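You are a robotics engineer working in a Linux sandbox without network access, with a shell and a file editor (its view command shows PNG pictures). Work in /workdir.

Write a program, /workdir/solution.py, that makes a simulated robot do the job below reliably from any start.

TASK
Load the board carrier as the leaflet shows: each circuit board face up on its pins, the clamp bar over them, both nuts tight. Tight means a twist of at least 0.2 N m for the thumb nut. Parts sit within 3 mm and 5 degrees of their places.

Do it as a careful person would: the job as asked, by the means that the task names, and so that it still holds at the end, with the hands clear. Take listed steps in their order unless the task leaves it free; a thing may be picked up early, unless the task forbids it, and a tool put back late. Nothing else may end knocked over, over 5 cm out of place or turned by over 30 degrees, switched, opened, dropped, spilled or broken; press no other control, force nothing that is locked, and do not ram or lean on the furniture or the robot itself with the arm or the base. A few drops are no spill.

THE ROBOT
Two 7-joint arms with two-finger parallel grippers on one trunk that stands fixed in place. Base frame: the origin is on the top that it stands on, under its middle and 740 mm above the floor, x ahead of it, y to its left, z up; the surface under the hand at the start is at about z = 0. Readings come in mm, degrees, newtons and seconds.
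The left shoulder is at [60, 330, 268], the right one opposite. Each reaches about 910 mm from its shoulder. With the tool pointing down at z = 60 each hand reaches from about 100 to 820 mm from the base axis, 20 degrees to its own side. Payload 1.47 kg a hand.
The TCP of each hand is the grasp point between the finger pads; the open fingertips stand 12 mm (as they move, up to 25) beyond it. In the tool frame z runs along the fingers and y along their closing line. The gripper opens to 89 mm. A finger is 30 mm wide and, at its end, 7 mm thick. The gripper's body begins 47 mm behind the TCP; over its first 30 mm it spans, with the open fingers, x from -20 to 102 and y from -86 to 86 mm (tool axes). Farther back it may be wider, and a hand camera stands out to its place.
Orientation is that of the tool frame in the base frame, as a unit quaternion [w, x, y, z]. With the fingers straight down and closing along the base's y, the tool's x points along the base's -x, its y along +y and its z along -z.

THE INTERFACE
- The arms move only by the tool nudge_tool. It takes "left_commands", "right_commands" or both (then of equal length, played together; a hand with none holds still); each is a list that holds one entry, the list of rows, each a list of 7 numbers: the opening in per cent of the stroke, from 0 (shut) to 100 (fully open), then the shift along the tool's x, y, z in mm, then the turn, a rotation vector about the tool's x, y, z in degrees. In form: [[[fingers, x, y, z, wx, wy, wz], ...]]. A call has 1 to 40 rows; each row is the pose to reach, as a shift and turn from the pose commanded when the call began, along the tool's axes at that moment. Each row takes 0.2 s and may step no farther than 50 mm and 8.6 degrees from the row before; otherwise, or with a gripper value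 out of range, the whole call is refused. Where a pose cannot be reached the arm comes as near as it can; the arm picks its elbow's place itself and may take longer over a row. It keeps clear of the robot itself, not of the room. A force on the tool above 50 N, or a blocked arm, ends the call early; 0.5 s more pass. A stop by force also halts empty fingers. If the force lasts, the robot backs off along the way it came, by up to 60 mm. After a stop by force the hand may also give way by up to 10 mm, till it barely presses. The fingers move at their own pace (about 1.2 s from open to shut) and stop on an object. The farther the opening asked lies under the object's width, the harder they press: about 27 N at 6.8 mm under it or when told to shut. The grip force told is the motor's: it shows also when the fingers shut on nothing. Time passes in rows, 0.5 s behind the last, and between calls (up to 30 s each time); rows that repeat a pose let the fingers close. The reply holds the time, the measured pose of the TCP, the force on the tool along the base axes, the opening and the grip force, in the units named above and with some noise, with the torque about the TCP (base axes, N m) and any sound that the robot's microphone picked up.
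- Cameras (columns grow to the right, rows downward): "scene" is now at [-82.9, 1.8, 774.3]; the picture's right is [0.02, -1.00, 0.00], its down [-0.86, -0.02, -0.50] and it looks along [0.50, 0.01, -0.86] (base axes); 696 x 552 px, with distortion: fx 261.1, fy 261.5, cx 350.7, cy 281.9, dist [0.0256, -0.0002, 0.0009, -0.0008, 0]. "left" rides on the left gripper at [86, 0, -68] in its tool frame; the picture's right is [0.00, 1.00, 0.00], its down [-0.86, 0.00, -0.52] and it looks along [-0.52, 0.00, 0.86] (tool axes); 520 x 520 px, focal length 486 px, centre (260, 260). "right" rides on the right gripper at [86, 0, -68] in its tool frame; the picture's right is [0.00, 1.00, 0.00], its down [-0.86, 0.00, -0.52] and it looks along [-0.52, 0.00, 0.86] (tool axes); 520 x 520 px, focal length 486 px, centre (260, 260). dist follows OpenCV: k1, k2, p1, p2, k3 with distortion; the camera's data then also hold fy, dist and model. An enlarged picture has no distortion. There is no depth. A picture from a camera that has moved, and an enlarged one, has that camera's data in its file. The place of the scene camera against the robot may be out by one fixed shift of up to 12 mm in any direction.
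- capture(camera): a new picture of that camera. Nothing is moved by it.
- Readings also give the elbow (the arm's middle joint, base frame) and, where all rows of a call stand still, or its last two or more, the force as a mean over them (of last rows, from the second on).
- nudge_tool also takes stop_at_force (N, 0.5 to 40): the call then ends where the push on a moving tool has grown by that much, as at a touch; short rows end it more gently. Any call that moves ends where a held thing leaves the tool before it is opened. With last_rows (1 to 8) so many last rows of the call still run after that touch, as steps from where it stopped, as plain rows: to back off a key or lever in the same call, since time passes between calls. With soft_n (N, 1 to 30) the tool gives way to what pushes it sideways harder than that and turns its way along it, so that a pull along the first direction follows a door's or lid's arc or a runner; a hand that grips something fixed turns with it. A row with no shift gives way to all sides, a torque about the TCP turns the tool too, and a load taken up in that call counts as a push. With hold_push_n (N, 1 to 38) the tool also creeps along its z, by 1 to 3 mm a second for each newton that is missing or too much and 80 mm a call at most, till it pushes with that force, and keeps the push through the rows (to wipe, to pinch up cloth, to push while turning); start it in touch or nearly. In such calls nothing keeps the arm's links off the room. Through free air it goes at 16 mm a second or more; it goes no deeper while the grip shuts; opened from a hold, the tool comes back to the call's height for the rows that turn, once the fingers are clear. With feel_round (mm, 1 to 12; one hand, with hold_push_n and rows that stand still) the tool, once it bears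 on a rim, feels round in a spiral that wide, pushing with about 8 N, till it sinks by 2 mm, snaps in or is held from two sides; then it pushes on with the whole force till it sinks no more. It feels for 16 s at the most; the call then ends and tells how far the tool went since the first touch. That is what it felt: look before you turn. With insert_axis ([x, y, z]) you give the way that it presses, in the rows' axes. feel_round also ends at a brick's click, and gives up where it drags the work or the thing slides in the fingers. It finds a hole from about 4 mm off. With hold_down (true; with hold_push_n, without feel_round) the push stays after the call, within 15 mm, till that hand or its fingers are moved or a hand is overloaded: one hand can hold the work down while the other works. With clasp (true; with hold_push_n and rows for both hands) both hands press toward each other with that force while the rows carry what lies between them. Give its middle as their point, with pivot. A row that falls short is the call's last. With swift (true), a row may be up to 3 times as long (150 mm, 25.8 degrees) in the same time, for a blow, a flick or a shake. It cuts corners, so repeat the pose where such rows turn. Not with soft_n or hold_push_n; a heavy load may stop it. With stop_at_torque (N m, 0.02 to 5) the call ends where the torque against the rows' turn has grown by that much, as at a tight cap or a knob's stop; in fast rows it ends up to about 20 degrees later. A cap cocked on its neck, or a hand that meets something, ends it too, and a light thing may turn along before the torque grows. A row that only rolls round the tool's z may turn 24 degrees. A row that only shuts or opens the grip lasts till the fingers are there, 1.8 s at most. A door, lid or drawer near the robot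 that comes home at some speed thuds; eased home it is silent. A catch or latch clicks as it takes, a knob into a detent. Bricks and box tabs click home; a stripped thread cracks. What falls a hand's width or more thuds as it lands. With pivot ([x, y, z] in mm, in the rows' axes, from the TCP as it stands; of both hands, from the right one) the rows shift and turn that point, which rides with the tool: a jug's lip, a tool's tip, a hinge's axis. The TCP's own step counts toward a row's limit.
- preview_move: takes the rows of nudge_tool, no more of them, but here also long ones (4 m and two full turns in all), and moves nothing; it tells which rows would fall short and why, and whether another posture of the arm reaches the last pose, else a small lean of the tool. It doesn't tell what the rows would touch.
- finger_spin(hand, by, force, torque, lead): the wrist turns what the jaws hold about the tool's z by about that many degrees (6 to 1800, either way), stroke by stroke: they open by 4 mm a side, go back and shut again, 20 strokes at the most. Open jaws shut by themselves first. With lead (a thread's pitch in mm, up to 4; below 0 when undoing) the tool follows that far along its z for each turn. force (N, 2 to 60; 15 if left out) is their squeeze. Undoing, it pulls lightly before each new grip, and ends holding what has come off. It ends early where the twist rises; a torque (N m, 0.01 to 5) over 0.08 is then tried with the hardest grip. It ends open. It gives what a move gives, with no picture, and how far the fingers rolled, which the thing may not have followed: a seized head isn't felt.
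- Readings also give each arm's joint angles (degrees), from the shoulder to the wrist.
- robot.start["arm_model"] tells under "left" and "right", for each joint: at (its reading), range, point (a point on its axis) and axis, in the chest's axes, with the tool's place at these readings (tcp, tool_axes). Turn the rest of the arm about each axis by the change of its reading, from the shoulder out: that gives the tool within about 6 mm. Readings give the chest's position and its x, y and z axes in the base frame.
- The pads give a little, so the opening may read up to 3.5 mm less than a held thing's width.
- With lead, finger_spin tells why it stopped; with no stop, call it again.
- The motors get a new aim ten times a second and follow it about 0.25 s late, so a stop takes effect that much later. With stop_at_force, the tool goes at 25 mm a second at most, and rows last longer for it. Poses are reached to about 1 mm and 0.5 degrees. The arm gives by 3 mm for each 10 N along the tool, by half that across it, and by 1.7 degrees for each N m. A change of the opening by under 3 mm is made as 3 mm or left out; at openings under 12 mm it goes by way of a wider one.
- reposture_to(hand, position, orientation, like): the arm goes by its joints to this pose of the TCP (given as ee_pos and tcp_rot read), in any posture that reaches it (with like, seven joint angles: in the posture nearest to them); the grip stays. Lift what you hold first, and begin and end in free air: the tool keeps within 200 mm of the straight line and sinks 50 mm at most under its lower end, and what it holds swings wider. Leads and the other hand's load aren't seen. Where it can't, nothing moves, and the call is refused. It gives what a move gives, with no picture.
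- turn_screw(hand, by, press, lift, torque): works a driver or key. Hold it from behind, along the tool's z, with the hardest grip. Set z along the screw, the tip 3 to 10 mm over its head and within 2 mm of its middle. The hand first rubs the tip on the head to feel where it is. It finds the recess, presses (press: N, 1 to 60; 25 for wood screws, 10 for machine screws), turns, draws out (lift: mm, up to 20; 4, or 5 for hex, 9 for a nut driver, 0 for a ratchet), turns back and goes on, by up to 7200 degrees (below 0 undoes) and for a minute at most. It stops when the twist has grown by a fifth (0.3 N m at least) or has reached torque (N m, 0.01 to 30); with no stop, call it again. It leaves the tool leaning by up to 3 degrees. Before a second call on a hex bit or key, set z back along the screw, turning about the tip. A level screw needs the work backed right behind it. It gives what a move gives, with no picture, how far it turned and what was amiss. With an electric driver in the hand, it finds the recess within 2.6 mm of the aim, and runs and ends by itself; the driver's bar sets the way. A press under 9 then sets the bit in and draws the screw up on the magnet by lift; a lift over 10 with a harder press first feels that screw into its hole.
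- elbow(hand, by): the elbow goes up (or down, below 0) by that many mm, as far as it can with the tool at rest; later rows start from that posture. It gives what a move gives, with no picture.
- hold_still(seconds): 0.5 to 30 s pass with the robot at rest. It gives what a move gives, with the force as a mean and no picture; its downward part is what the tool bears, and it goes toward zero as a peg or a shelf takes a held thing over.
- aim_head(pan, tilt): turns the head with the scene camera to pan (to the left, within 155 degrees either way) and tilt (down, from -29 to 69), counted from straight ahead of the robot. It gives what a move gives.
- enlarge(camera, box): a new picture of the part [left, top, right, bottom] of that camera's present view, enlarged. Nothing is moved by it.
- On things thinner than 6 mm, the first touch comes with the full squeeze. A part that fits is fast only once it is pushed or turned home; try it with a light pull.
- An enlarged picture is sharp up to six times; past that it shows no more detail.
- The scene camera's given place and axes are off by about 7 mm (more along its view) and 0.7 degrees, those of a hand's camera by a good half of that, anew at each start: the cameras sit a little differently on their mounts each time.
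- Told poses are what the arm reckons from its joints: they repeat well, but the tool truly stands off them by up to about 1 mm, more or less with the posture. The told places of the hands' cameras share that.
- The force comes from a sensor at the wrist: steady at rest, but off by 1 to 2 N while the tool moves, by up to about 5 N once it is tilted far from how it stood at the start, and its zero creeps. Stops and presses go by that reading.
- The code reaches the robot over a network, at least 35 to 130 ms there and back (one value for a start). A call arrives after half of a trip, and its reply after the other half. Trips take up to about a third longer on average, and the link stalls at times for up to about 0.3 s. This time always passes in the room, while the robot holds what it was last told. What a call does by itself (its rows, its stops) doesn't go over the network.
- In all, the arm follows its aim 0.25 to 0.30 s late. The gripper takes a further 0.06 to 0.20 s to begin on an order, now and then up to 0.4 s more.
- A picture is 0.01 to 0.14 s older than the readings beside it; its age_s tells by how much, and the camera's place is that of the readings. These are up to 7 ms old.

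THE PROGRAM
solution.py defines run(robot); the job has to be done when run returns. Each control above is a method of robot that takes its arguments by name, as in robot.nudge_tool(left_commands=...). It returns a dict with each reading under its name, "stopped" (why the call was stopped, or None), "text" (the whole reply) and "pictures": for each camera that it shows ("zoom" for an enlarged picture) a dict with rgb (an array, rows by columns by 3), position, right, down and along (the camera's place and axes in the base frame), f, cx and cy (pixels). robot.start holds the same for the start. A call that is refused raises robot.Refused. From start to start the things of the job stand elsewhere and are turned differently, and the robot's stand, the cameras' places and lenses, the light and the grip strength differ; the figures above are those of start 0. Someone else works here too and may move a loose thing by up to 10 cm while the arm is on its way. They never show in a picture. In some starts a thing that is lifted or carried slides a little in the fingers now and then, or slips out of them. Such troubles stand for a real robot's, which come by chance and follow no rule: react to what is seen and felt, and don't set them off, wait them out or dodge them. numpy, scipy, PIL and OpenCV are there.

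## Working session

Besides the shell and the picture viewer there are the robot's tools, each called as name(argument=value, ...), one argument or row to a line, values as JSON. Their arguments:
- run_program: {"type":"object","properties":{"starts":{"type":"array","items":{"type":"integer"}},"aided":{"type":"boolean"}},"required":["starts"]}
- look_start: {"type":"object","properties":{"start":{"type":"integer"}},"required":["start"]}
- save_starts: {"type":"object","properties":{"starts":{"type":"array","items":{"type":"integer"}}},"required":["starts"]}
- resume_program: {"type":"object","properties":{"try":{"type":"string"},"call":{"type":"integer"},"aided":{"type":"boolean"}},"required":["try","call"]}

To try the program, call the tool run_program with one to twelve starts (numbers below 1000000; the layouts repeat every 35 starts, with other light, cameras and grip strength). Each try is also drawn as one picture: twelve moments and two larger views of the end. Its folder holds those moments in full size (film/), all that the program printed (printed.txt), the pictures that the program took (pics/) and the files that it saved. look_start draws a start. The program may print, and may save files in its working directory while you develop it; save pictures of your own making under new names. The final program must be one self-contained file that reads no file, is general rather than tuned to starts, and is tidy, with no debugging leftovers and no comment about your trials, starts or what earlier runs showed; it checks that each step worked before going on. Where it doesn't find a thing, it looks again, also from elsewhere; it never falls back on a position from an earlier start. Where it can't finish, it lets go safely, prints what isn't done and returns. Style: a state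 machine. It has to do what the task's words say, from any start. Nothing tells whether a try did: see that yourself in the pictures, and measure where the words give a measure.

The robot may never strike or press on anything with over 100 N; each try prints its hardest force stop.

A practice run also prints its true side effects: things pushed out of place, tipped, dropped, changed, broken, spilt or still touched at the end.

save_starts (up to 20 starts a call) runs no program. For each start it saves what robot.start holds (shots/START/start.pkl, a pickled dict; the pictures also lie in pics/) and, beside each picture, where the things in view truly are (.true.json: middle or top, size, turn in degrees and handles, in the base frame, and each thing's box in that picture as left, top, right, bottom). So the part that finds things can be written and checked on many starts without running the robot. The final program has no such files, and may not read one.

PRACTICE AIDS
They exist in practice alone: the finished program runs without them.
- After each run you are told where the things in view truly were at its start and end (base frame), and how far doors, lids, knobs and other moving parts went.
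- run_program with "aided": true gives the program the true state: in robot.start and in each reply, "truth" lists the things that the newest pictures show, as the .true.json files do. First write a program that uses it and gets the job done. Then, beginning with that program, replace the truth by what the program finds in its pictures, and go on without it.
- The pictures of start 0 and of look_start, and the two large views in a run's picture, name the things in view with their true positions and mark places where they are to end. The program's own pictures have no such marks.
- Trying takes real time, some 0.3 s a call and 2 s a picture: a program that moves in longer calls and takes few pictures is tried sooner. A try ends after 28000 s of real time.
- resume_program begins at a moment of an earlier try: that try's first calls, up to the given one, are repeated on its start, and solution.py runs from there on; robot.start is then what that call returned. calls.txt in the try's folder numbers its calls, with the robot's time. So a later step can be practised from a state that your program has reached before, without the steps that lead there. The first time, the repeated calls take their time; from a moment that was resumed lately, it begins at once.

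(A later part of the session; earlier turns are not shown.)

View /workdir/m0.png

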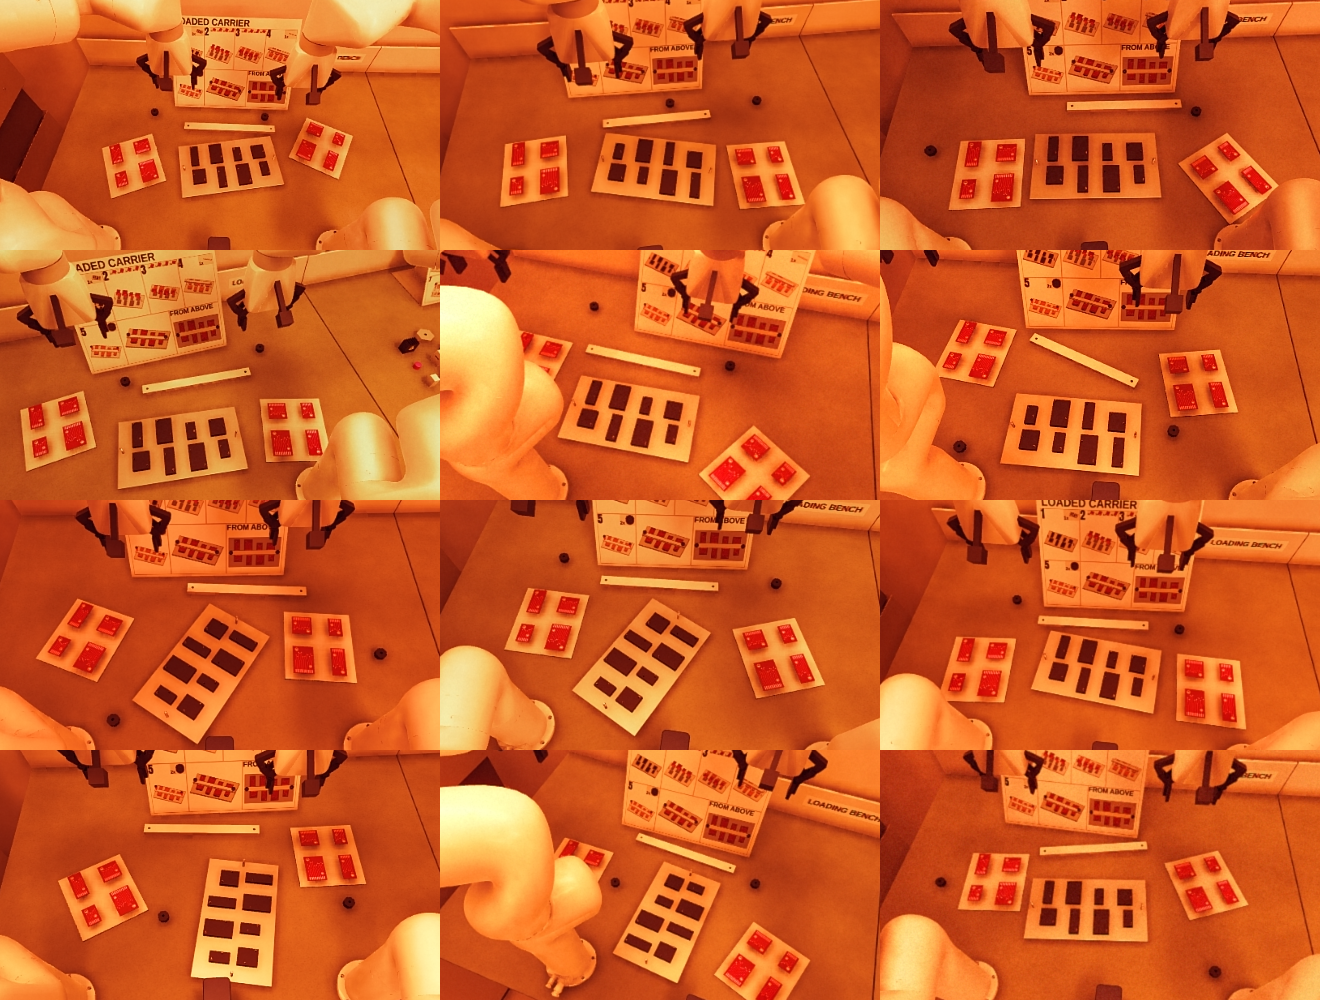

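```bash
mkdir -p /workdir/dev; cd /workdir; cat > dev/lib0.py <<'E'
import numpy as np, cv2, pickle, time
from scipy.spatial.transform import Rotation as Rot

def quat_R(q): return Rot.from_quat([q[1],q[2],q[3],q[0]]).as_matrix()
def R_quat(R):
    q=Rot.from_matrix(R).as_quat(); return [float(q[3]),float(q[0]),float(q[1]),float(q[2])]
DOWN=np.diag([-1.,1.,-1.])
def Rz(d): return Rot.from_euler('z',d,degrees=True).as_matrix()
def Ry(d): return Rot.from_euler('y',d,degrees=True).as_matrix()
def down(yaw,pitch=0): return Rz(yaw)@DOWN@Ry(pitch)

class Bot:
    def __init__(s,robot):
        s.r=robot; s.last=robot.start; s.grip={'left':100,'right':100}; s.n=0; s.truth=robot.start.get('truth')
    def pose(s,h): return np.array(s.last[h+'_ee_pos'],float),quat_R(s.last[h+'_tcp_rot'])
    def call(s,name,**k):
        r=getattr(s.r,name)(**k)
        if 'left_ee_pos' in r: s.last=r
        return r
    def move(s,h,p,R=None,grip=None,step=40,astep=8,hold=1,**k):
        p0,R0=s.pose(h)
        if R is None: R=R0
        if grip is not None: s.grip[h]=grip
        d=R0.T@(np.array(p,float)-p0); w=Rot.from_matrix(R0.T@R).as_rotvec(degrees=True)
        n=max(1,int(np.ceil(max(np.linalg.norm(d)/step,np.linalg.norm(w)/astep))))
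        rows=[[s.grip[h]]+[float(x) for x in np.r_[d*i/n,w*i/n]] for i in range(1,n+1)]
        rows+=[rows[-1]]*hold
        r=s.call('nudge_tool',**{h+'_commands':[rows]},**k)
        p1,R1=s.pose(h)
        print(h,'to',np.round(p,1),'err',np.round(p1-p,1),np.round(Rot.from_matrix(R1@R.T).as_rotvec(degrees=True),2),'F',r[h+'_ft_force'],'open',r[h+'_opening'],'j',r[h+'_joint angles'],r['stopped'],list(r.get('pictures',{})),r['clock'])
        return r
    def snap(s,cam,name,box=None):
        r=s.r.capture(camera=cam) if box is None else s.r.enlarge(camera=cam,box=box)
        pic=r['pictures'][cam if box is None else 'zoom']
        pickle.dump(dict(pic=pic,truth=r.get('truth'),state={k:v for k,v in s.last.items() if k!='pictures'}),open(name+'.pkl','wb'))
        cv2.imwrite(name+'.png',np.ascontiguousarray(pic['rgb'][...,::-1]))
        return pic
E
cat dev/lib0.py > solution.py; cat >> solution.py <<'E'
def run(robot):
    b=Bot(robot)
    print([m for m in dir(robot) if not m.startswith('_')])
    r=b.move('left',[400,420,280],down(0)); print(r['text'])
    b.move('right',[400,-420,280],down(0))
    b.snap('scene','a_scene')
    b.snap('scene','a_leaf',[295,140,440,245])
    r=robot.capture(camera='scene'); print(r.keys(), r['text'])
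    r=robot.enlarge(camera='scene',box=[300,240,420,335]); print(r.keys(), r['text'], {k:(v if k!='rgb' else v.shape) for k,v in r['pictures']['zoom'].items()})
    b.move('right',[380,-30,330],down(0,-20))
    b.snap('right','a_leaf2')
    b.snap('right','a_leaf3',[60,260,320,520])
    b.snap('right','a_leaf4',[200,260,460,520])
    b.move('right',[300,-30,300],down(0,25))
    b.snap('right','a_car')
    b.move('right',[300,-110,120],down(0,0))
    b.snap('right','a_car2')
    b.move('right',[380,-290,100],down(0,0))
    b.snap('right','a_board')
    b.snap('right','a_board_z',[160,160,360,360])
    b.move('right',[500,-158,70],down(0,0))
    b.snap('right','a_nut')
    b.move('right',[400,-420,280],down(0))
E
```

```text
(no output)
```

run_program(
  starts=[0],
  aided=true,
)

```text
start 0: the program ran to its end; ended at 20 s after 20 calls; force stops 0; side effects: none; picture: runs/004_start0/film.png
truly, at the start (base frame, mm): board carrier middle [325.0, -30.0, 20.0], turned -81.0 degrees; narrow circuit board middle [352.0, 340.0, 16.0], turned -68.0 degrees; large circuit board middle [384.0, -288.0, 16.0], turned -117.0 degrees; small circuit board middle [263.0, 305.0, 16.0], turned -68.0 degrees; square circuit board middle [383.0, 262.0, 16.0], turned -68.0 degrees; square circuit board middle [469.0, -331.0, 16.0], turned 63.0 degrees; narrow circuit board middle [345.0, -362.0, 16.0], turned 63.0 degrees; large circuit board middle [294.0, 227.0, 16.0], turned 112.0 degrees; small circuit board middle [431.0, -406.0, 16.0], turned 63.0 degrees; clamp bar middle [473.0, -31.0, 6.0], turned -91.0 degrees; thumb nut middle [532.0, 242.0, 9.0], turned 94.0 degrees; thumb nut middle [523.0, -158.0, 9.0], turned -129.0 degrees; board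 rest middle [407.0, -347.0, 8.0], turned -117.0 degrees; board rest middle [323.0, 284.0, 8.0], turned -68.0 degrees; leaflet middle [662.0, -39.0, 133.0], turned -91.0 degrees
truly, at the end (base frame, mm): board carrier middle [325.0, -30.0, 20.0], turned -81.0 degrees; narrow circuit board middle [352.0, 340.0, 16.0], turned -68.0 degrees; large circuit board middle [384.0, -288.0, 16.0], turned -117.0 degrees; small circuit board middle [263.0, 305.0, 16.0], turned -68.0 degrees; square circuit board middle [383.0, 262.0, 16.0], turned -68.0 degrees; square circuit board middle [469.0, -331.0, 16.0], turned 63.0 degrees; narrow circuit board middle [345.0, -362.0, 16.0], turned 63.0 degrees; large circuit board middle [294.0, 227.0, 16.0], turned 112.0 degrees; small circuit board middle [431.0, -406.0, 16.0], turned 63.0 degrees; clamp bar middle [473.0, -31.0, 6.0], turned -91.0 degrees; thumb nut middle [532.0, 242.0, 9.0], turned 94.0 degrees; thumb nut middle [523.0, -158.0, 9.0], turned -129.0 degrees; board rest middle [407.0, -347.0, 8.0], turned -117.0 degrees; board rest middle [323.0, 284.0, 8.0], turned -68.0 degrees
 [400 420 280] err [0.1 0.4 0.2] [-0.11  0.    0.  ] F [-0.2, 0.0, 0.0] open 88.8 j [33.8, -33.2, -39.0, 131.2, -20.7, 76.6, -175.4] None [] 2.4
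clock: 2.4
left_ee_pos: [400.1, 420.4, 280.2]
left_tcp_rot: [0.0, 0.0, 1.0, -0.001]
left_ft_force: [-0.2, 0.0, 0.0]
left_ft_torque: [0.01, -0.04, 0.0]
left_opening: 88.8
left_grip_force: 0.1
left_joint angles: [33.8, -33.2, -39.0, 131.2, -20.7, 76.6, -175.4]
left_elbow: [-27.1, 428.1, 536.3]
right_ee_pos: [417.4, -199.7, 246.6]
right_tcp_rot: [0.001, 0.0, 1.0, 0.0]
right_ft_force: [0.0, 0.0, -0.1]
right_ft_torque: [0.0, -0.01, 0.0]
right_opening: 88.8
right_grip_force: 0.0
right_joint angles: [80.3, -30.8, -51.4, 130.9, -25.0, 71.3, -138.2]
right_elbow: [80.0, -457.1, 535.8]
left joints allow a turn about the tool's z of: [50.0, -360.0]
chest position: [0.1, -0.0, 268.0]
chest axes: [[1.0, 0.0001, 0.0], [-0.0001, 1.0, 0.0], [0.0, 0.0, 1.0]]
head pan, tilt: [1.3, 59.8]
right to [ 400 -420  280] err [ 0.2 -0.2 -0.1] [ 0.   -0.11  0.  ] F [-0.2, -0.2, 0.1] open 88.8 j [59.5, -50.8, -52.7, 129.3, -38.1, 87.8, -158.5] None [] 4.5
dict_keys(['stopped', 'text', 'taken', 'truth', 'pictures']) taken
dict_keys(['stopped', 'text', '5.80 times; it has an f, cx and cy of its own', 'truth', 'pictures']) 5.80 times; it has an f, cx and cy of its own {'position': array([-82.9,   1.7, 774.3]), 'right': array([ 0.0225, -0.9997,  0.    ]), 'down': array([-0.8639, -0.0194, -0.5033]), 'along': array([ 0.5032,  0.0113, -0.8641]), 'f': 1513.4, 'cx': 293.9, 'cy': 242.2, 'age_s': 0.048, 'rgb': (549, 696, 3)}
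right to [380 -30 330] err [ 0.   0.8 -0.3] [ 0.25  0.19 -0.07] F [-0.3, 0.0, 0.2] open 88.8 j [77.1, -20.1, -22.8, 123.0, -26.0, 65.8, -116.2] None [] 8.2
right to [300 -30 300] err [ 0.2 -0.5  1. ] [-0.31 -0.04  0.19] F [0.0, -0.1, -0.2] open 88.8 j [78.3, -4.4, -35.9, 108.7, 13.8, 93.7, -138.7] None [] 10.7
right to [ 300 -110  120] err [-0.2  0.1 -0.1] [0.23 0.23 0.23] F [-0.1, 0.0, 0.0] open 88.8 j [72.3, -20.9, -30.8, 154.5, -14.6, 44.7, -126.5] None [] 12.7
right to [ 380 -290  100] err [-0.7 -0.8  0.3] [-0.23 -0.23 -0.23] F [-0.2, 0.1, 0.2] open 88.8 j [56.2, -24.5, -51.8, 155.8, -28.5, 43.5, -151.2] None [] 14.7
right to [ 500 -158   70] err [ 0.2  0.2 -0.3] [-0.23 -0.11 -0.23] F [0.1, -0.1, 0.1] open 88.8 j [68.3, 21.6, -47.6, 126.5, 24.0, 41.2, -175.6] None [] 16.9
right to [ 400 -420  280] err [ 0.3 -1.6 -0.7] [ 0.34 -0.11  0.  ] F [-0.1, 0.1, -0.1] open 88.8 j [47.0, -40.6, -47.7, 130.5, -28.9, 80.7, -167.7] None [] 19.7
```

```bash
cd /workdir; ls -R runs/004_start0; cat runs/004_start0/calls.txt; head -c 1500 runs/004_start0/printed.txt
```

```text
runs/004_start0:
a_board.pkl
a_board.png
a_board_z.pkl
a_board_z.png
a_car.pkl
a_car.png
a_car2.pkl
a_car2.png
a_leaf.pkl
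a_leaf.png
a_leaf2.pkl
a_leaf2.png
a_leaf3.pkl
a_leaf3.png
a_leaf4.pkl
a_leaf4.png
a_nut.pkl
a_nut.png
a_scene.pkl
a_scene.png
calls.txt
film
film.png
pics
printed.txt
solution.py

runs/004_start0/film:
00_0s.png
01_0s.png
02_5s.png
03_5s.png
04_5s.png
05_5s.png
06_11s.png
07_11s.png
08_17s.png
09_17s.png
10_20s.png
11_20s.png

runs/004_start0/pics:
000_left.json
000_left.png
000_right.json
000_right.png
000_scene.json
000_scene.png
003_scene.json
003_scene.png
004_zoom.json
004_zoom.png
005_scene.json
005_scene.png
006_zoom.json
006_zoom.png
008_right.json
008_right.png
009_zoom.json
009_zoom.png
010_zoom.json
010_zoom.png
013_right.json
013_right.png
015_right.json
015_right.png
017_right.json
017_right.png
018_zoom.json
018_zoom.png
021_right.json
021_right.png
1 2.4 s nudge_tool
2 4.5 s nudge_tool
3 4.6 s capture
4 4.8 s enlarge
5 5.0 s capture
6 5.1 s enlarge
7 8.2 s nudge_tool
8 8.3 s capture
9 8.4 s enlarge
10 8.6 s enlarge
11 10.7 s nudge_tool
12 10.8 s capture
13 12.7 s nudge_tool
14 12.8 s capture
15 14.7 s nudge_tool
16 14.9 s capture
17 15.0 s enlarge
18 16.9 s nudge_tool
19 17.0 s capture
20 19.7 s nudge_tool
['Refused', 'start']
left to [400 420 280] err [0.1 0.4 0.2] [-0.11  0.    0.  ] F [-0.2, 0.0, 0.0] open 88.8 j [33.8, -33.2, -39.0, 131.2, -20.7, 76.6, -175.4] None [] 2.4
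clock: 2.4
left_ee_pos: [400.1, 420.4, 280.2]
left_tcp_rot: [0.0, 0.0, 1.0, -0.001]
left_ft_force: [-0.2, 0.0, 0.0]
left_ft_torque: [0.01, -0.04, 0.0]
left_opening: 88.8
left_grip_force: 0.1
left_joint angles: [33.8, -33.2, -39.0, 131.2, -20.7, 76.6, -175.4]
left_elbow: [-27.1, 428.1, 536.3]
right_ee_pos: [417.4, -199.7, 246.6]
right_tcp_rot: [0.001, 0.0, 1.0, 0.0]
right_ft_force: [0.0, 0.0, -0.1]
right_ft_torque: [0.0, -0.01, 0.0]
right_opening: 88.8
right_grip_force: 0.0
right_joint angles: [80.3, -30.8, -51.4, 130.9, -25.0, 71.3, -138.2]
right_elbow: [80.0, -457.1, 535.8]
left joints allow a turn about the tool's z of: [50.0, -360.0]
chest position: [0.1, -0.0, 268.0]
chest axes: [[1.0, 0.0001, 0.0], [-0.0001, 1.0, 0.0], [0.0, 0.0, 1.0]]
head pan, tilt: [1.3, 59.8]
right to [ 400 -420  280] err [ 0.2 -0.2 -0.1] [ 0.   -0.11  0.  ] F [-0.2, -0.2, 0.1] open 88.8 j [59.5, -50.8, -52.7, 129.3, -38.1, 87.8, -158.5] None [] 4.5
dict_keys(['stopped', 'text', 'taken', 'truth', 'pictures']) taken
dict_keys(['stopped', 'text', '5.80 times; it has an f, cx and cy of its own', 'truth', 'pictures']) 5.80 times; it has an f, cx and cy of its own {'position': array([-82.9,   1.7, 774.3]), 'right': array([ 0.0225, -0.9997,  0.    ]), 'down': array([-0.8639, -0.0194, -0.5033]), 'along': array([ 0.5032,  0.0113, -0.8641]
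```

View /workdir/runs/004_start0/a_leaf.png

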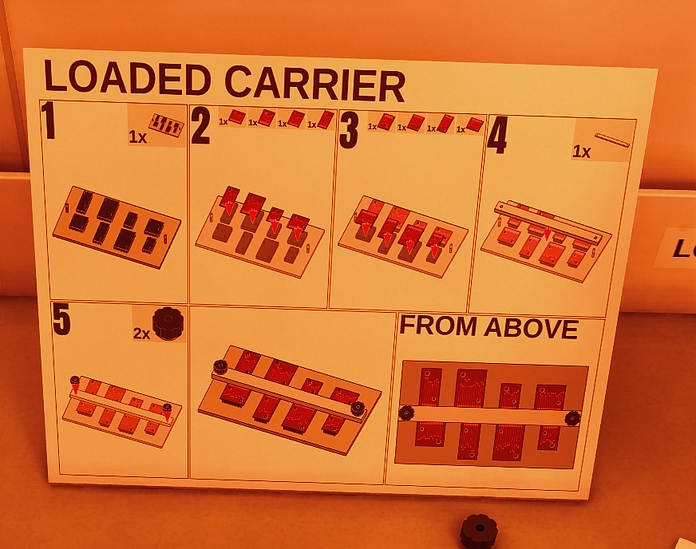

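```bash
cd /workdir/runs/004_start0; python3 -c "
import cv2,numpy as np
r=lambda n:cv2.imread(n+'.png')
a=np.hstack([r('a_leaf2')[::-1,::-1],r('a_car'),r('a_car2')]);b=np.hstack([r('a_board'),r('a_board_z'),r('a_nut')])
cv2.imwrite('/workdir/v.png',np.vstack([a,b]))"
```

```text
(no output)
```

View /workdir/v.png

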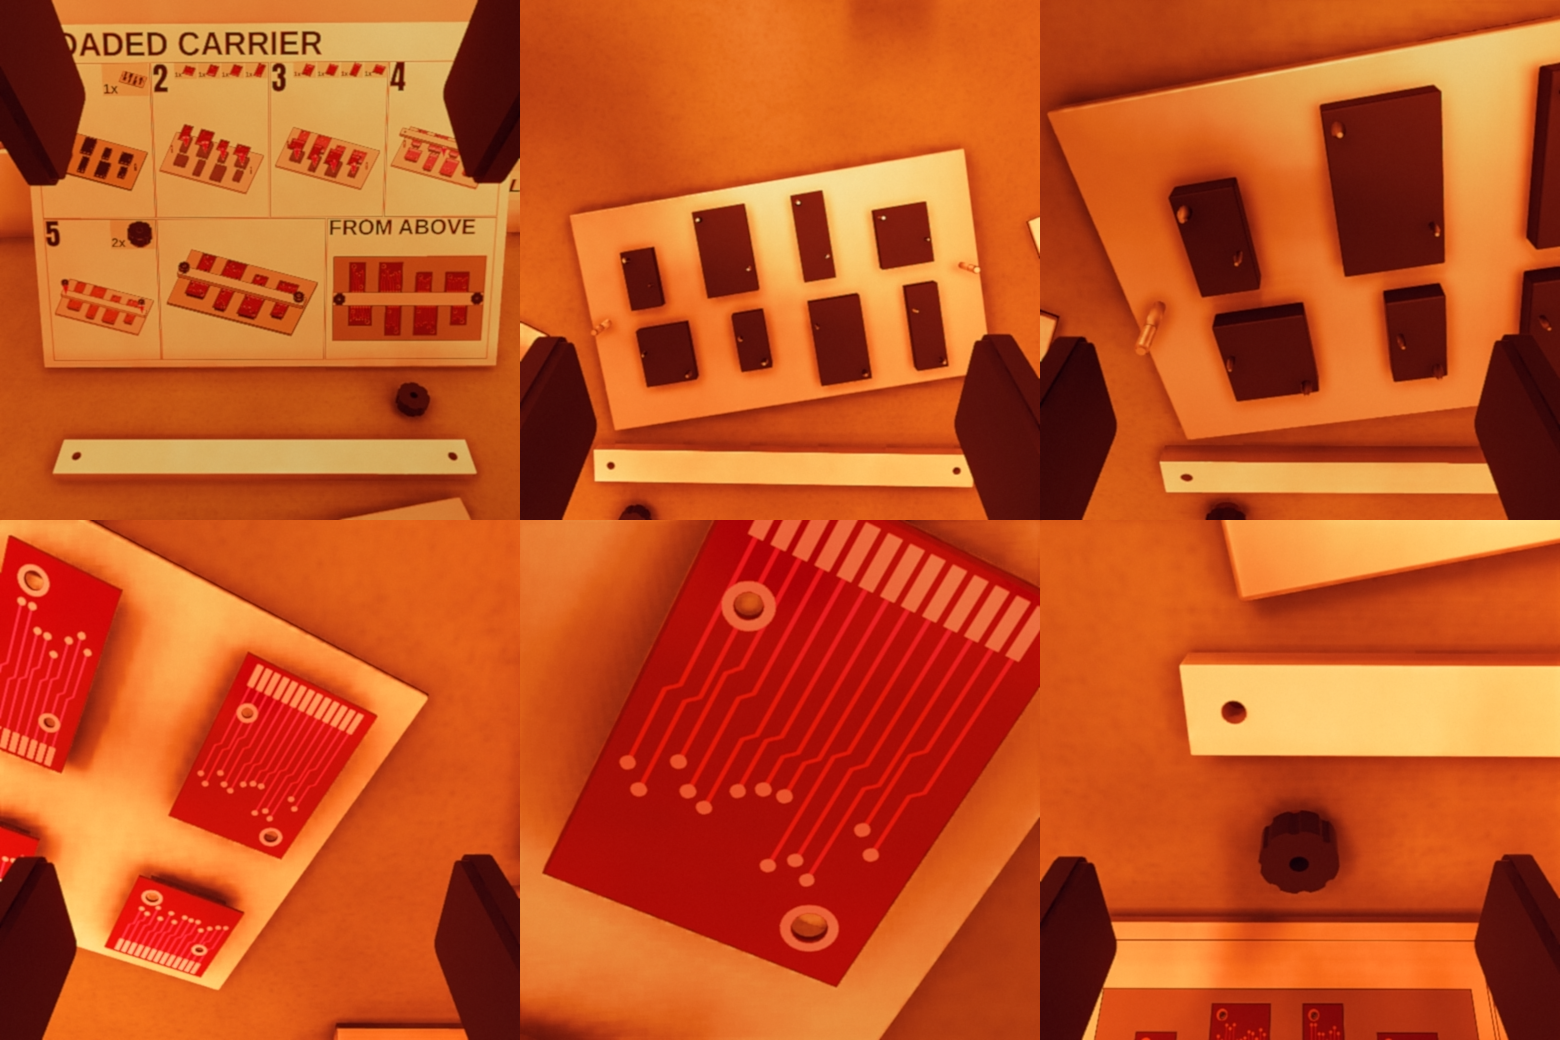

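```bash
cd /workdir; cat dev/lib0.py > solution.py; cat >> solution.py <<'E'
CAM=np.array([86,0,-68.]); AL=np.array([-0.518,0,0.855])
def view(b,h,pt,dist,yaw,pitch,name,zoom=None):
    R=down(yaw,pitch)
    p=np.array(pt,float)-R@(CAM+AL*dist)
    b.move(h,p,R,hold=2)
    b.snap(h,name)
    if zoom:
        for i,z in enumerate(zoom): b.snap(h,name+'_z%d'%i,z)
def run(robot):
    b=Bot(robot)
    b.move('left',[400,420,280],down(0))
    c=[325,-30,15]
    Q=[[0,60,260,320],[260,60,520,320],[0,200,260,460],[260,200,520,460]]
    view(b,'right',c,380,9,30,'c0',Q)
    view(b,'right',c,380,9,0,'c1',Q)
    view(b,'right',c,380,9,-20,'c2',Q)
    view(b,'right',c,380,-60,0,'c3')
    view(b,'right',c,380,60,0,'c4')
    view(b,'right',c,380,99,0,'c5')
    view(b,'right',c,380,160,10,'c6')
    view(b,'right',c,380,99,10,'c7')
    Z=[[170,170,350,350]]
    view(b,'right',[348,-174,25],190,40,-25,'stud',Z)
    view(b,'right',[330,-100,22],190,9,-30,'pin',Z)
    view(b,'right',[384,-288,12],200,0,-30,'post',Z)
    view(b,'right',[523,-158,9],200,0,-30,'nut',Z)
    view(b,'right',[471,-176,9],200,0,-30,'bar',Z)
    view(b,'right',[407,-347,16],300,-27,30,'r0',Q)
    view(b,'right',[407,-347,16],300,20,0,'r1',Q)
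    b.move('right',[400,-420,280],down(0))
    view(b,'left',[323,284,16],300,22,30,'l0',Q)
    view(b,'left',[323,284,16],300,60,0,'l1',Q)
    b.move('left',[400,420,280],down(0))
    b.snap('scene','leafA',[305,195,375,245])
    b.snap('scene','leafB',[365,195,435,245])
    b.snap('scene','leafC',[325,155,400,205])
E
```

```text
(no output)
```

run_program(
  starts=[0],
  aided=true,
)

```text
start 0: the program ran to its end; ended at 52 s after 73 calls; force stops 0; side effects: none; picture: runs/005_start0/film.png
truly, at the start (base frame, mm): board carrier middle [325.0, -30.0, 20.0], turned -81.0 degrees; narrow circuit board middle [352.0, 340.0, 16.0], turned -68.0 degrees; large circuit board middle [384.0, -288.0, 16.0], turned -117.0 degrees; small circuit board middle [263.0, 305.0, 16.0], turned -68.0 degrees; square circuit board middle [383.0, 262.0, 16.0], turned -68.0 degrees; square circuit board middle [469.0, -331.0, 16.0], turned 63.0 degrees; narrow circuit board middle [345.0, -362.0, 16.0], turned 63.0 degrees; large circuit board middle [294.0, 227.0, 16.0], turned 112.0 degrees; small circuit board middle [431.0, -406.0, 16.0], turned 63.0 degrees; clamp bar middle [473.0, -31.0, 6.0], turned -91.0 degrees; thumb nut middle [532.0, 242.0, 9.0], turned 94.0 degrees; thumb nut middle [523.0, -158.0, 9.0], turned -129.0 degrees; board rest middle [407.0, -347.0, 8.0], turned -117.0 degrees; board rest middle [323.0, 284.0, 8.0], turned -68.0 degrees; leaflet middle [662.0, -39.0, 133.0], turned -91.0 degrees
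truly, at the end (base frame, mm): board carrier middle [325.0, -30.0, 20.0], turned -81.0 degrees; narrow circuit board middle [352.0, 340.0, 16.0], turned -68.0 degrees; large circuit board middle [384.0, -288.0, 16.0], turned -117.0 degrees; small circuit board middle [263.0, 305.0, 16.0], turned -68.0 degrees; square circuit board middle [383.0, 262.0, 16.0], turned -68.0 degrees; square circuit board middle [469.0, -331.0, 16.0], turned 63.0 degrees; narrow circuit board middle [345.0, -362.0, 16.0], turned 63.0 degrees; large circuit board middle [294.0, 227.0, 16.0], turned 112.0 degrees; small circuit board middle [431.0, -406.0, 16.0], turned 63.0 degrees; clamp bar middle [473.0, -31.0, 6.0], turned -91.0 degrees; thumb nut middle [532.0, 242.0, 9.0], turned 94.0 degrees; thumb nut middle [523.0, -158.0, 9.0], turned -129.0 degrees; board rest middle [323.0, 284.0, 8.0], turned -68.0 degrees; board rest middle [407.0, -347.0, 8.0], turned -117.0 degrees
n 88.8 j [97.7, -50.5, -38.0, 140.4, -28.9, 84.2, -165.5] None [] 17.8
right to [ 342.3 -139.5  271.9] err [-0.2 -0.1 -0.3] [-0.09  0.07 -0.08] F [-0.3, 0.0, 0.0] open 88.8 j [153.7, -102.7, -39.1, 125.4, -66.9, 138.1, -175.4] None [] 20.1
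right to [385.7 -52.1 287.2] err [-38.  -76.5 -13.9] [  7.29   6.18 -53.58] F [-0.4, 0.2, 0.0] open 88.8 j [173.4, -112.1, -26.0, 121.9, -74.4, 155.7, -175.3] None [] 21.3
right to [335.1 -93.8 287.2] err [ 0.3 -0.1  0.1] [-0.   -0.11 -0.03] F [-0.5, -0.1, 0.0] open 88.8 j [172.7, -98.5, -38.2, 113.8, -70.0, 150.2, -165.9] None [] 22.9
right to [ 308.8 -206.9  105.4] err [ 0.  -0.8  0.5] [-0.43  0.23  0.43] F [0.0, -0.3, 0.1] open 88.8 j [72.3, -114.6, -83.3, 177.9, -96.1, 93.2, -153.5] None [] 26.0
right to [ 272.7 -109.1   97.6] err [ 0.5 -0.1  0. ] [ 0.31 -0.22  0.11] F [-0.5, -0.2, 0.3] open 88.8 j [125.8, -86.7, -72.4, 171.0, -101.2, 98.5, -73.7] None [] 28.1
right to [ 317.3 -288.    92.4] err [-25.5 101.2   2.8] [0.25 0.06 4.82] F [-0.7, -0.2, 0.1] open 88.8 j [93.5, -93.0, -72.5, 181.2, -102.5, 92.0, -91.3] None [] 29.8
right to [ 456.3 -158.    89.4] err [0.  1.  0.8] [-0.36 -0.02  0.02] F [-0.5, -0.1, 0.2] open 88.8 j [116.0, -86.6, -83.5, 150.8, -112.7, 88.9, -92.9] None [] 32.2
right to [ 404.3 -176.    89.4] err [ 0.3  0.  -0.4] [ 0.22 -0.02  0.06] F [-0.5, 0.2, 0.1] open 88.8 j [107.3, -87.6, -81.7, 161.3, -111.3, 89.6, -91.1] None [] 34.0
right to [ 437.4 -362.5  213.9] err [-1.1 -0.3  0.5] [ 0.19 -0.14  0.13] F [0.4, -0.4, 0.2] open 88.8 j [106.1, -83.3, -69.8, 105.1, -47.7, 119.2, -106.7] None [] 37.1
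right to [ 341.8 -370.7  204.5] err [ 0.8  0.1 -0.2] [-0.47  0.03 -0.08] F [-0.3, 0.1, 0.0] open 88.8 j [88.1, -100.5, -51.0, 144.6, -62.7, 120.8, -143.4] None [] 40.4
right to [ 400 -420  280] err [-0.4  0.1  0.5] [0.34 0.34 0.  ] F [-0.3, 0.0, 0.0] open 88.8 j [91.7, -87.7, -48.2, 124.2, -60.8, 121.8, -134.5] None [] 42.6
left to [354.7 296.8 213.9] err [0.1 0.  0.4] [-0.07  0.1   0.09] F [0.8, 0.4, -0.6] open 88.8 j [44.5, -12.5, -43.7, 128.6, 4.0, 88.0, -155.4] None [] 44.7
left to [288.3 223.9 204.5] err [-0.5 -0.1 -0.1] [ 0.21 -0.14 -0.41] F [0.2, 0.2, -0.1] open 88.8 j [33.3, -45.5, -7.2, 157.8, -5.7, 67.5, -89.9] None [] 47.9
left to [400 420 280] err [-33.7 -55.7 -24.5] [-0.35  0.46 17.83] F [0.2, 0.2, 0.0] open 88.8 j [32.7, -39.5, -31.6, 141.3, -19.6, 75.0, -149.5] stopped in row 8 (left hand): the arm was blocked (forearm on something outside); the commanded pose is now the measured one [] 51.9
```

```bash
cd /workdir/runs/005_start0; cut -c1-220 printed.txt | head -8; python3 -c "
import cv2,numpy as np
r=lambda n:cv2.imread(n+'.png')
a=np.hstack([r('stud'),r('stud_z0'),r('pin_z0')]);b=np.hstack([r('pin'),r('nut_z0'),r('bar_z0')])
cv2.imwrite('/workdir/v.png',np.vstack([a,b]))"
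```

```text
left to [400 420 280] err [0.1 0.4 0.2] [-0.11  0.    0.  ] F [-0.2, 0.0, 0.0] open 88.8 j [33.8, -33.2, -39.0, 131.2, -20.7, 76.6, -175.4] None [] 2.4
right to [357.1 -24.9 292.9] err [-0.1  0.4 -0. ] [ 0.08 -0.11  0.13] F [0.1, -0.5, 0.1] open 88.8 j [87.2, 20.5, -60.5, 90.7, 26.3, 108.2, -163.8] None [] 4.5
right to [215.5 -47.3 271.9] err [-0.  -0.4  0.8] [-0.23 -0.02 -0.05] F [0.0, -0.1, -0.1] open 88.8 j [100.3, -36.5, -30.9, 136.9, -18.4, 76.3, -109.7] None [] 7.2
right to [135.3 -60.  218.5] err [0.2 0.6 0.4] [0.23 0.04 0.24] F [0.1, 0.0, 0.0] open 88.8 j [99.8, -44.0, -9.2, 156.6, -28.7, 67.2, -84.8] None [] 9.8
right to [269.6  66.  271.9] err [ 0.1 -0.5 -0.8] [ 0.02  0.26 -0.16] F [0.0, -0.1, 0.1] open 88.8 j [85.4, -6.0, -22.4, 115.9, -2.3, 69.8, -55.9] None [] 13.4
right to [ 269.6 -126.   271.9] err [-0.2 -0.2  0.2] [-0.18 -0.37  0.  ] F [-0.1, -0.1, 0.2] open 88.8 j [97.7, -50.5, -38.0, 140.4, -28.9, 84.2, -165.5] None [] 17.8
right to [ 342.3 -139.5  271.9] err [-0.2 -0.1 -0.3] [-0.09  0.07 -0.08] F [-0.3, 0.0, 0.0] open 88.8 j [153.7, -102.7, -39.1, 125.4, -66.9, 138.1, -175.4] None [] 20.1
right to [385.7 -52.1 287.2] err [-38.  -76.5 -13.9] [  7.29   6.18 -53.58] F [-0.4, 0.2, 0.0] open 88.8 j [173.4, -112.1, -26.0, 121.9, -74.4, 155.7, -175.3] None [] 21.3
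```

View /workdir/runs/005_start0/film.png

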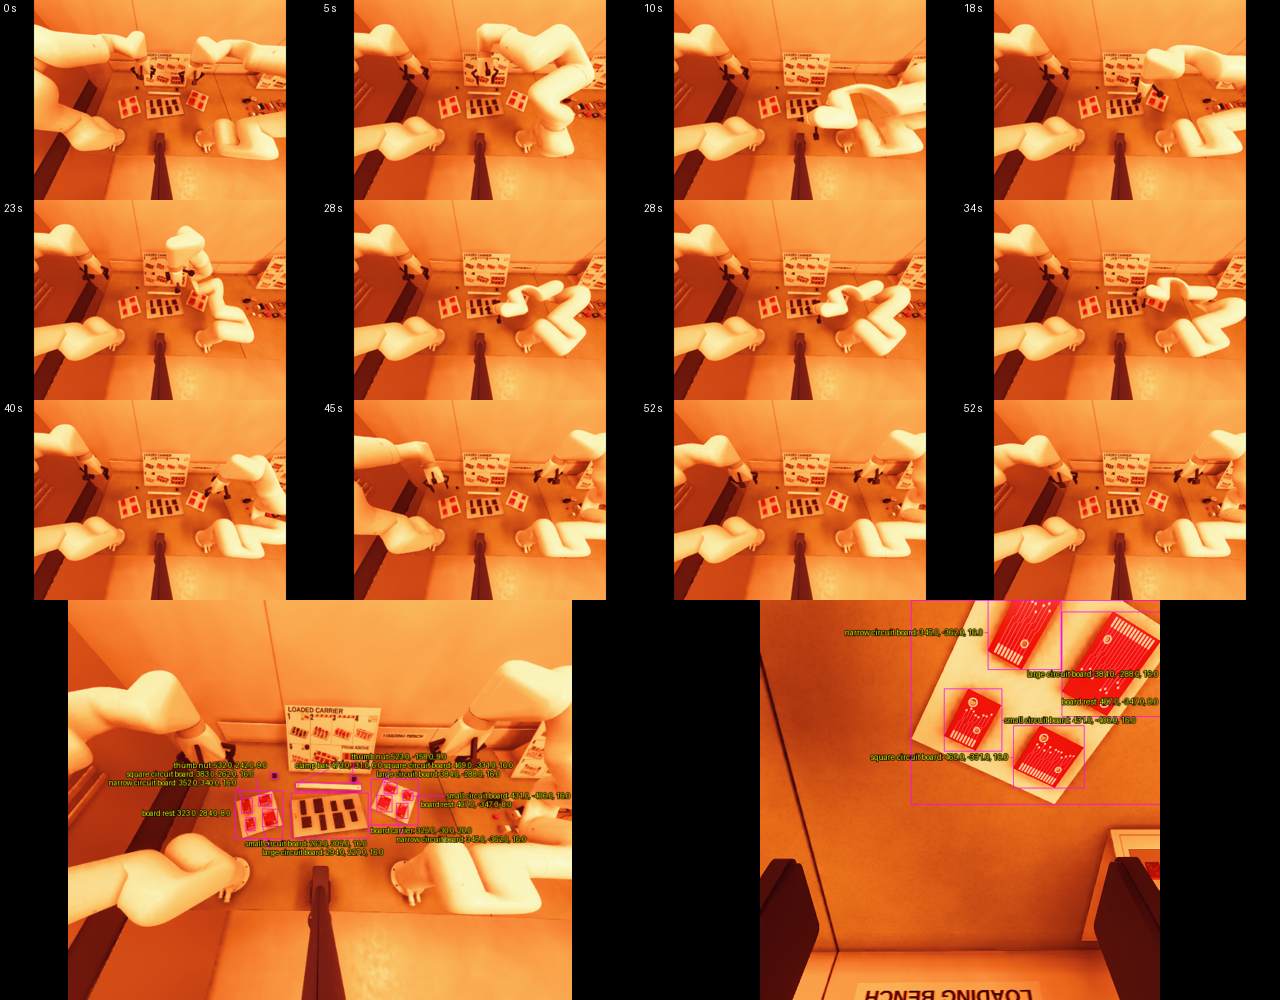

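View /workdir/v.png

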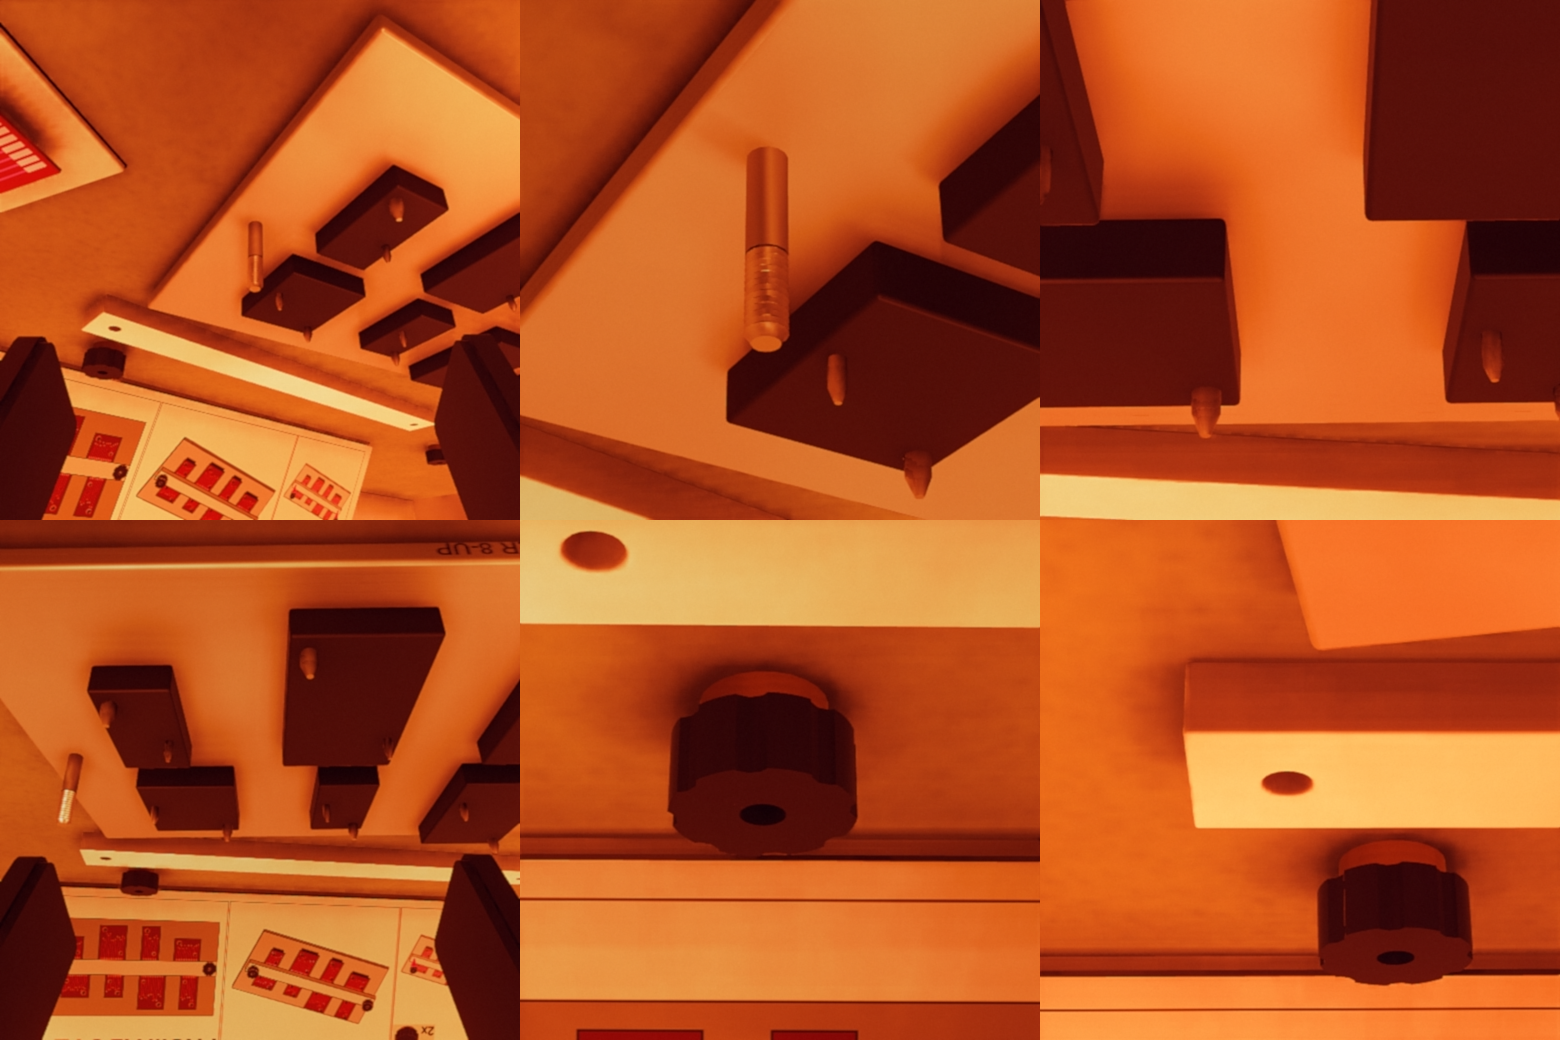

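```bash
cd /workdir; cat > dev/kin.py <<'E'
import numpy as np, pickle
from scipy.spatial.transform import Rotation as Rot
def fk(m,q):
    R=np.eye(3); t=np.zeros(3); pts=[]; axs=[]
    for a,p,q0,qi in zip(m['axis'],m['point'],m['at'],q):
        a=np.array(a)/np.linalg.norm(a); p=np.array(p)
        pts.append(R@p+t); axs.append(R@a)
        Ri=Rot.from_rotvec(a*np.radians(qi-q0)).as_matrix()
        t=R@(p-Ri@p)+t; R=R@Ri
    off=np.array([0,0,268.])
    return R@np.array(m['tcp'])+t+off, R@np.array(m['tool_axes']).T, np.array(pts)+off, np.array(axs)
if __name__=='__main__':
    np.set_printoptions(precision=1,suppress=True)
    M=pickle.load(open('/workdir/shots/0/start.pkl','rb'))['arm_model']
    for h,q in (('left',[32.7,-39.5,-31.6,141.3,-19.6,75,-149.5]),('left',[33.3, -45.5, -7.2, 157.8, -5.7, 67.5, -89.9]),('left',[0]*7),('right',[0]*7)):
        p,R,pts,ax=fk(M[h],q); print(p);print(R);print(np.c_[pts,ax])
E
python3 dev/kin.py; ls runs/005_start0/film; tail -5 runs/005_start0/calls.txt
```

```text
[366.2 364.6 255.4]
[[-1.  -0.3 -0. ]
 [-0.3  1.  -0. ]
 [ 0.  -0.  -1. ]]
[[ 60.  330.  268.    0.    0.   -1. ]
 [ 60.  330.  268.    0.5   0.8   0. ]
 [-96.9 430.7 494.1   0.5  -0.3  -0.8]
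 [-52.9 435.2 522.6   0.1   0.9  -0.3]
 [293.8 383.6 502.5  -0.9   0.2   0.3]
 [293.8 383.6 502.5   0.2   1.   -0. ]
 [367.2 366.1 405.2   0.    0.    1. ]]
[287.9 223.7 204.5]
[[-0.5 -0.9  0. ]
 [-0.9  0.5  0. ]
 [-0.  -0.  -1. ]]
[[  60.   330.   268.     0.     0.    -1. ]
 [  60.   330.   268.     0.5    0.8    0. ]
 [-114.7  444.7  473.4    0.6   -0.4   -0.7]
 [ -80.5  430.2  510.6    0.5    0.9   -0.1]
 [ 221.8  261.7  451.2   -0.8    0.5    0.4]
 [ 221.8  261.7  451.2    0.5    0.9    0. ]
 [ 287.5  223.5  354.3   -0.    -0.     1. ]]
[ -40.9  330.1 1150.3]
[[-1. -0. -0.]
 [ 0. -1. -0.]
 [-0. -0.  1.]]
[[  60.   330.   268.     0.     0.    -1. ]
 [  60.   330.   268.    -0.     1.     0. ]
 [  60.   330.   561.    -0.     0.    -1. ]
 [ 112.5  330.   561.    -0.     1.     0. ]
 [  35.   329.9  903.5    0.     0.    -1. ]
 [  35.   329.9  903.5    0.     1.     0. ]
 [ -40.9  330.  1000.5    0.     0.    -1. ]]
[ -41.  -330.  1150.3]
[[-1.  0. -0.]
 [-0. -1. -0.]
 [-0. -0.  1.]]
[[  60.  -330.   268.     0.     0.     1. ]
 [  60.  -330.   268.    -0.     1.     0. ]
 [  60.  -330.   561.1    0.     0.     1. ]
 [ 112.6 -330.   561.    -0.     1.     0. ]
 [  35.  -330.   903.5    0.    -0.     1. ]
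 [  35.  -330.   903.5    0.     1.    -0. ]
 [ -41.  -330.  1000.5   -0.    -0.     1. ]]
00_0s.png
01_5s.png
02_10s.png
03_18s.png
04_23s.png
05_28s.png
06_28s.png
07_34s.png
08_40s.png
09_45s.png
10_52s.png
11_52s.png
69 48.7 s enlarge
70 51.9 s nudge_tool
71 52.0 s enlarge
72 52.2 s enlarge
73 52.3 s enlarge
```

View /workdir/runs/005_start0/film/11_52s.png

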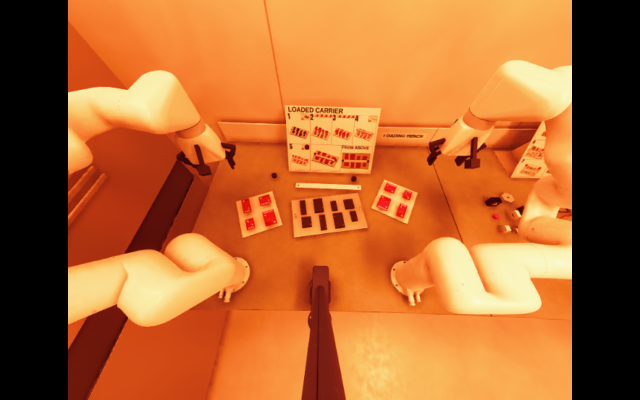

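```bash
cd /workdir; cat dev/lib0.py > solution.py; cat >> solution.py <<'E'
def run(robot):
    b=Bot(robot)
    for i,(p,t) in enumerate([(60,40),(100,35),(140,35),(-70,40),(-130,35),(0,10)]):
        r=robot.aim_head(pan=p,tilt=t); print(list(r.get('pictures',{})))
        b.snap('scene','h%d'%i)
    r=robot.preview_move(left_commands=[[[100,0,0,100,0,0,0],[100,-300,0,100,0,0,-120],[100,-900,0,100,0,0,0]]])
    print(r)
    r=robot.preview_move(left_commands=[[[100,0,0,100,0,0,0]]])
    print(r)
E
```

```text
(no output)
```

run_program(
  starts=[0],
)

```text
start 0: the program ran to its end; ended at 14 s after 14 calls; force stops 0; side effects: none; picture: runs/006_start0/film.png
truly, at the start (base frame, mm): board carrier middle [325.0, -30.0, 20.0], turned -81.0 degrees; narrow circuit board middle [352.0, 340.0, 16.0], turned -68.0 degrees; large circuit board middle [384.0, -288.0, 16.0], turned -117.0 degrees; small circuit board middle [263.0, 305.0, 16.0], turned -68.0 degrees; square circuit board middle [383.0, 262.0, 16.0], turned -68.0 degrees; square circuit board middle [469.0, -331.0, 16.0], turned 63.0 degrees; narrow circuit board middle [345.0, -362.0, 16.0], turned 63.0 degrees; large circuit board middle [294.0, 227.0, 16.0], turned 112.0 degrees; small circuit board middle [431.0, -406.0, 16.0], turned 63.0 degrees; clamp bar middle [473.0, -31.0, 6.0], turned -91.0 degrees; thumb nut middle [532.0, 242.0, 9.0], turned 94.0 degrees; thumb nut middle [523.0, -158.0, 9.0], turned -129.0 degrees; board rest middle [407.0, -347.0, 8.0], turned -117.0 degrees; board rest middle [323.0, 284.0, 8.0], turned -68.0 degrees; leaflet middle [662.0, -39.0, 133.0], turned -91.0 degrees
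truly, at the end (base frame, mm): board carrier middle [325.0, -30.0, 20.0], turned -81.0 degrees; large circuit board middle [384.0, -288.0, 16.0], turned -117.0 degrees; square circuit board middle [383.0, 262.0, 16.0], turned -68.0 degrees; square circuit board middle [469.0, -331.0, 16.0], turned 63.0 degrees; clamp bar middle [473.0, -31.0, 6.0], turned -91.0 degrees; thumb nut middle [532.0, 242.0, 9.0], turned 94.0 degrees; thumb nut middle [523.0, -158.0, 9.0], turned -129.0 degrees; board rest middle [407.0, -347.0, 8.0], turned -117.0 degrees; board rest middle [323.0, 284.0, 8.0], turned -68.0 degrees; leaflet middle [662.0, -39.0, 133.0], turned -91.0 degrees
[]
[]
[]
[]
[]
[]
{'stopped': None, 'text': 'left hand would fall short: row 3 (row 3: the arm is stretched; short by 602.0 mm and 119.0 degrees; no clear posture reaches the last pose from here)', 'left hand would fall short': 'row 3 (row 3: the arm is stretched; short by 602.0 mm and 119.0 degrees; no clear posture reaches the last pose from here)', 'pictures': {}}
{'stopped': None, 'text': 'every row is in reach', 'every row is in reach': '', 'pictures': {}}
```

```bash
cd /workdir/runs/006_start0; python3 -c "
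import cv2,numpy as np
r=lambda n:cv2.resize(cv2.imread('h%d.png'%n),None,fx=.75,fy=.75,interpolation=cv2.INTER_AREA)
cv2.imwrite('/workdir/v.png',np.vstack([np.hstack([r(0),r(1),r(2)]),np.hstack([r(3),r(4),r(5)])]))"
```

```text
(no output)
```

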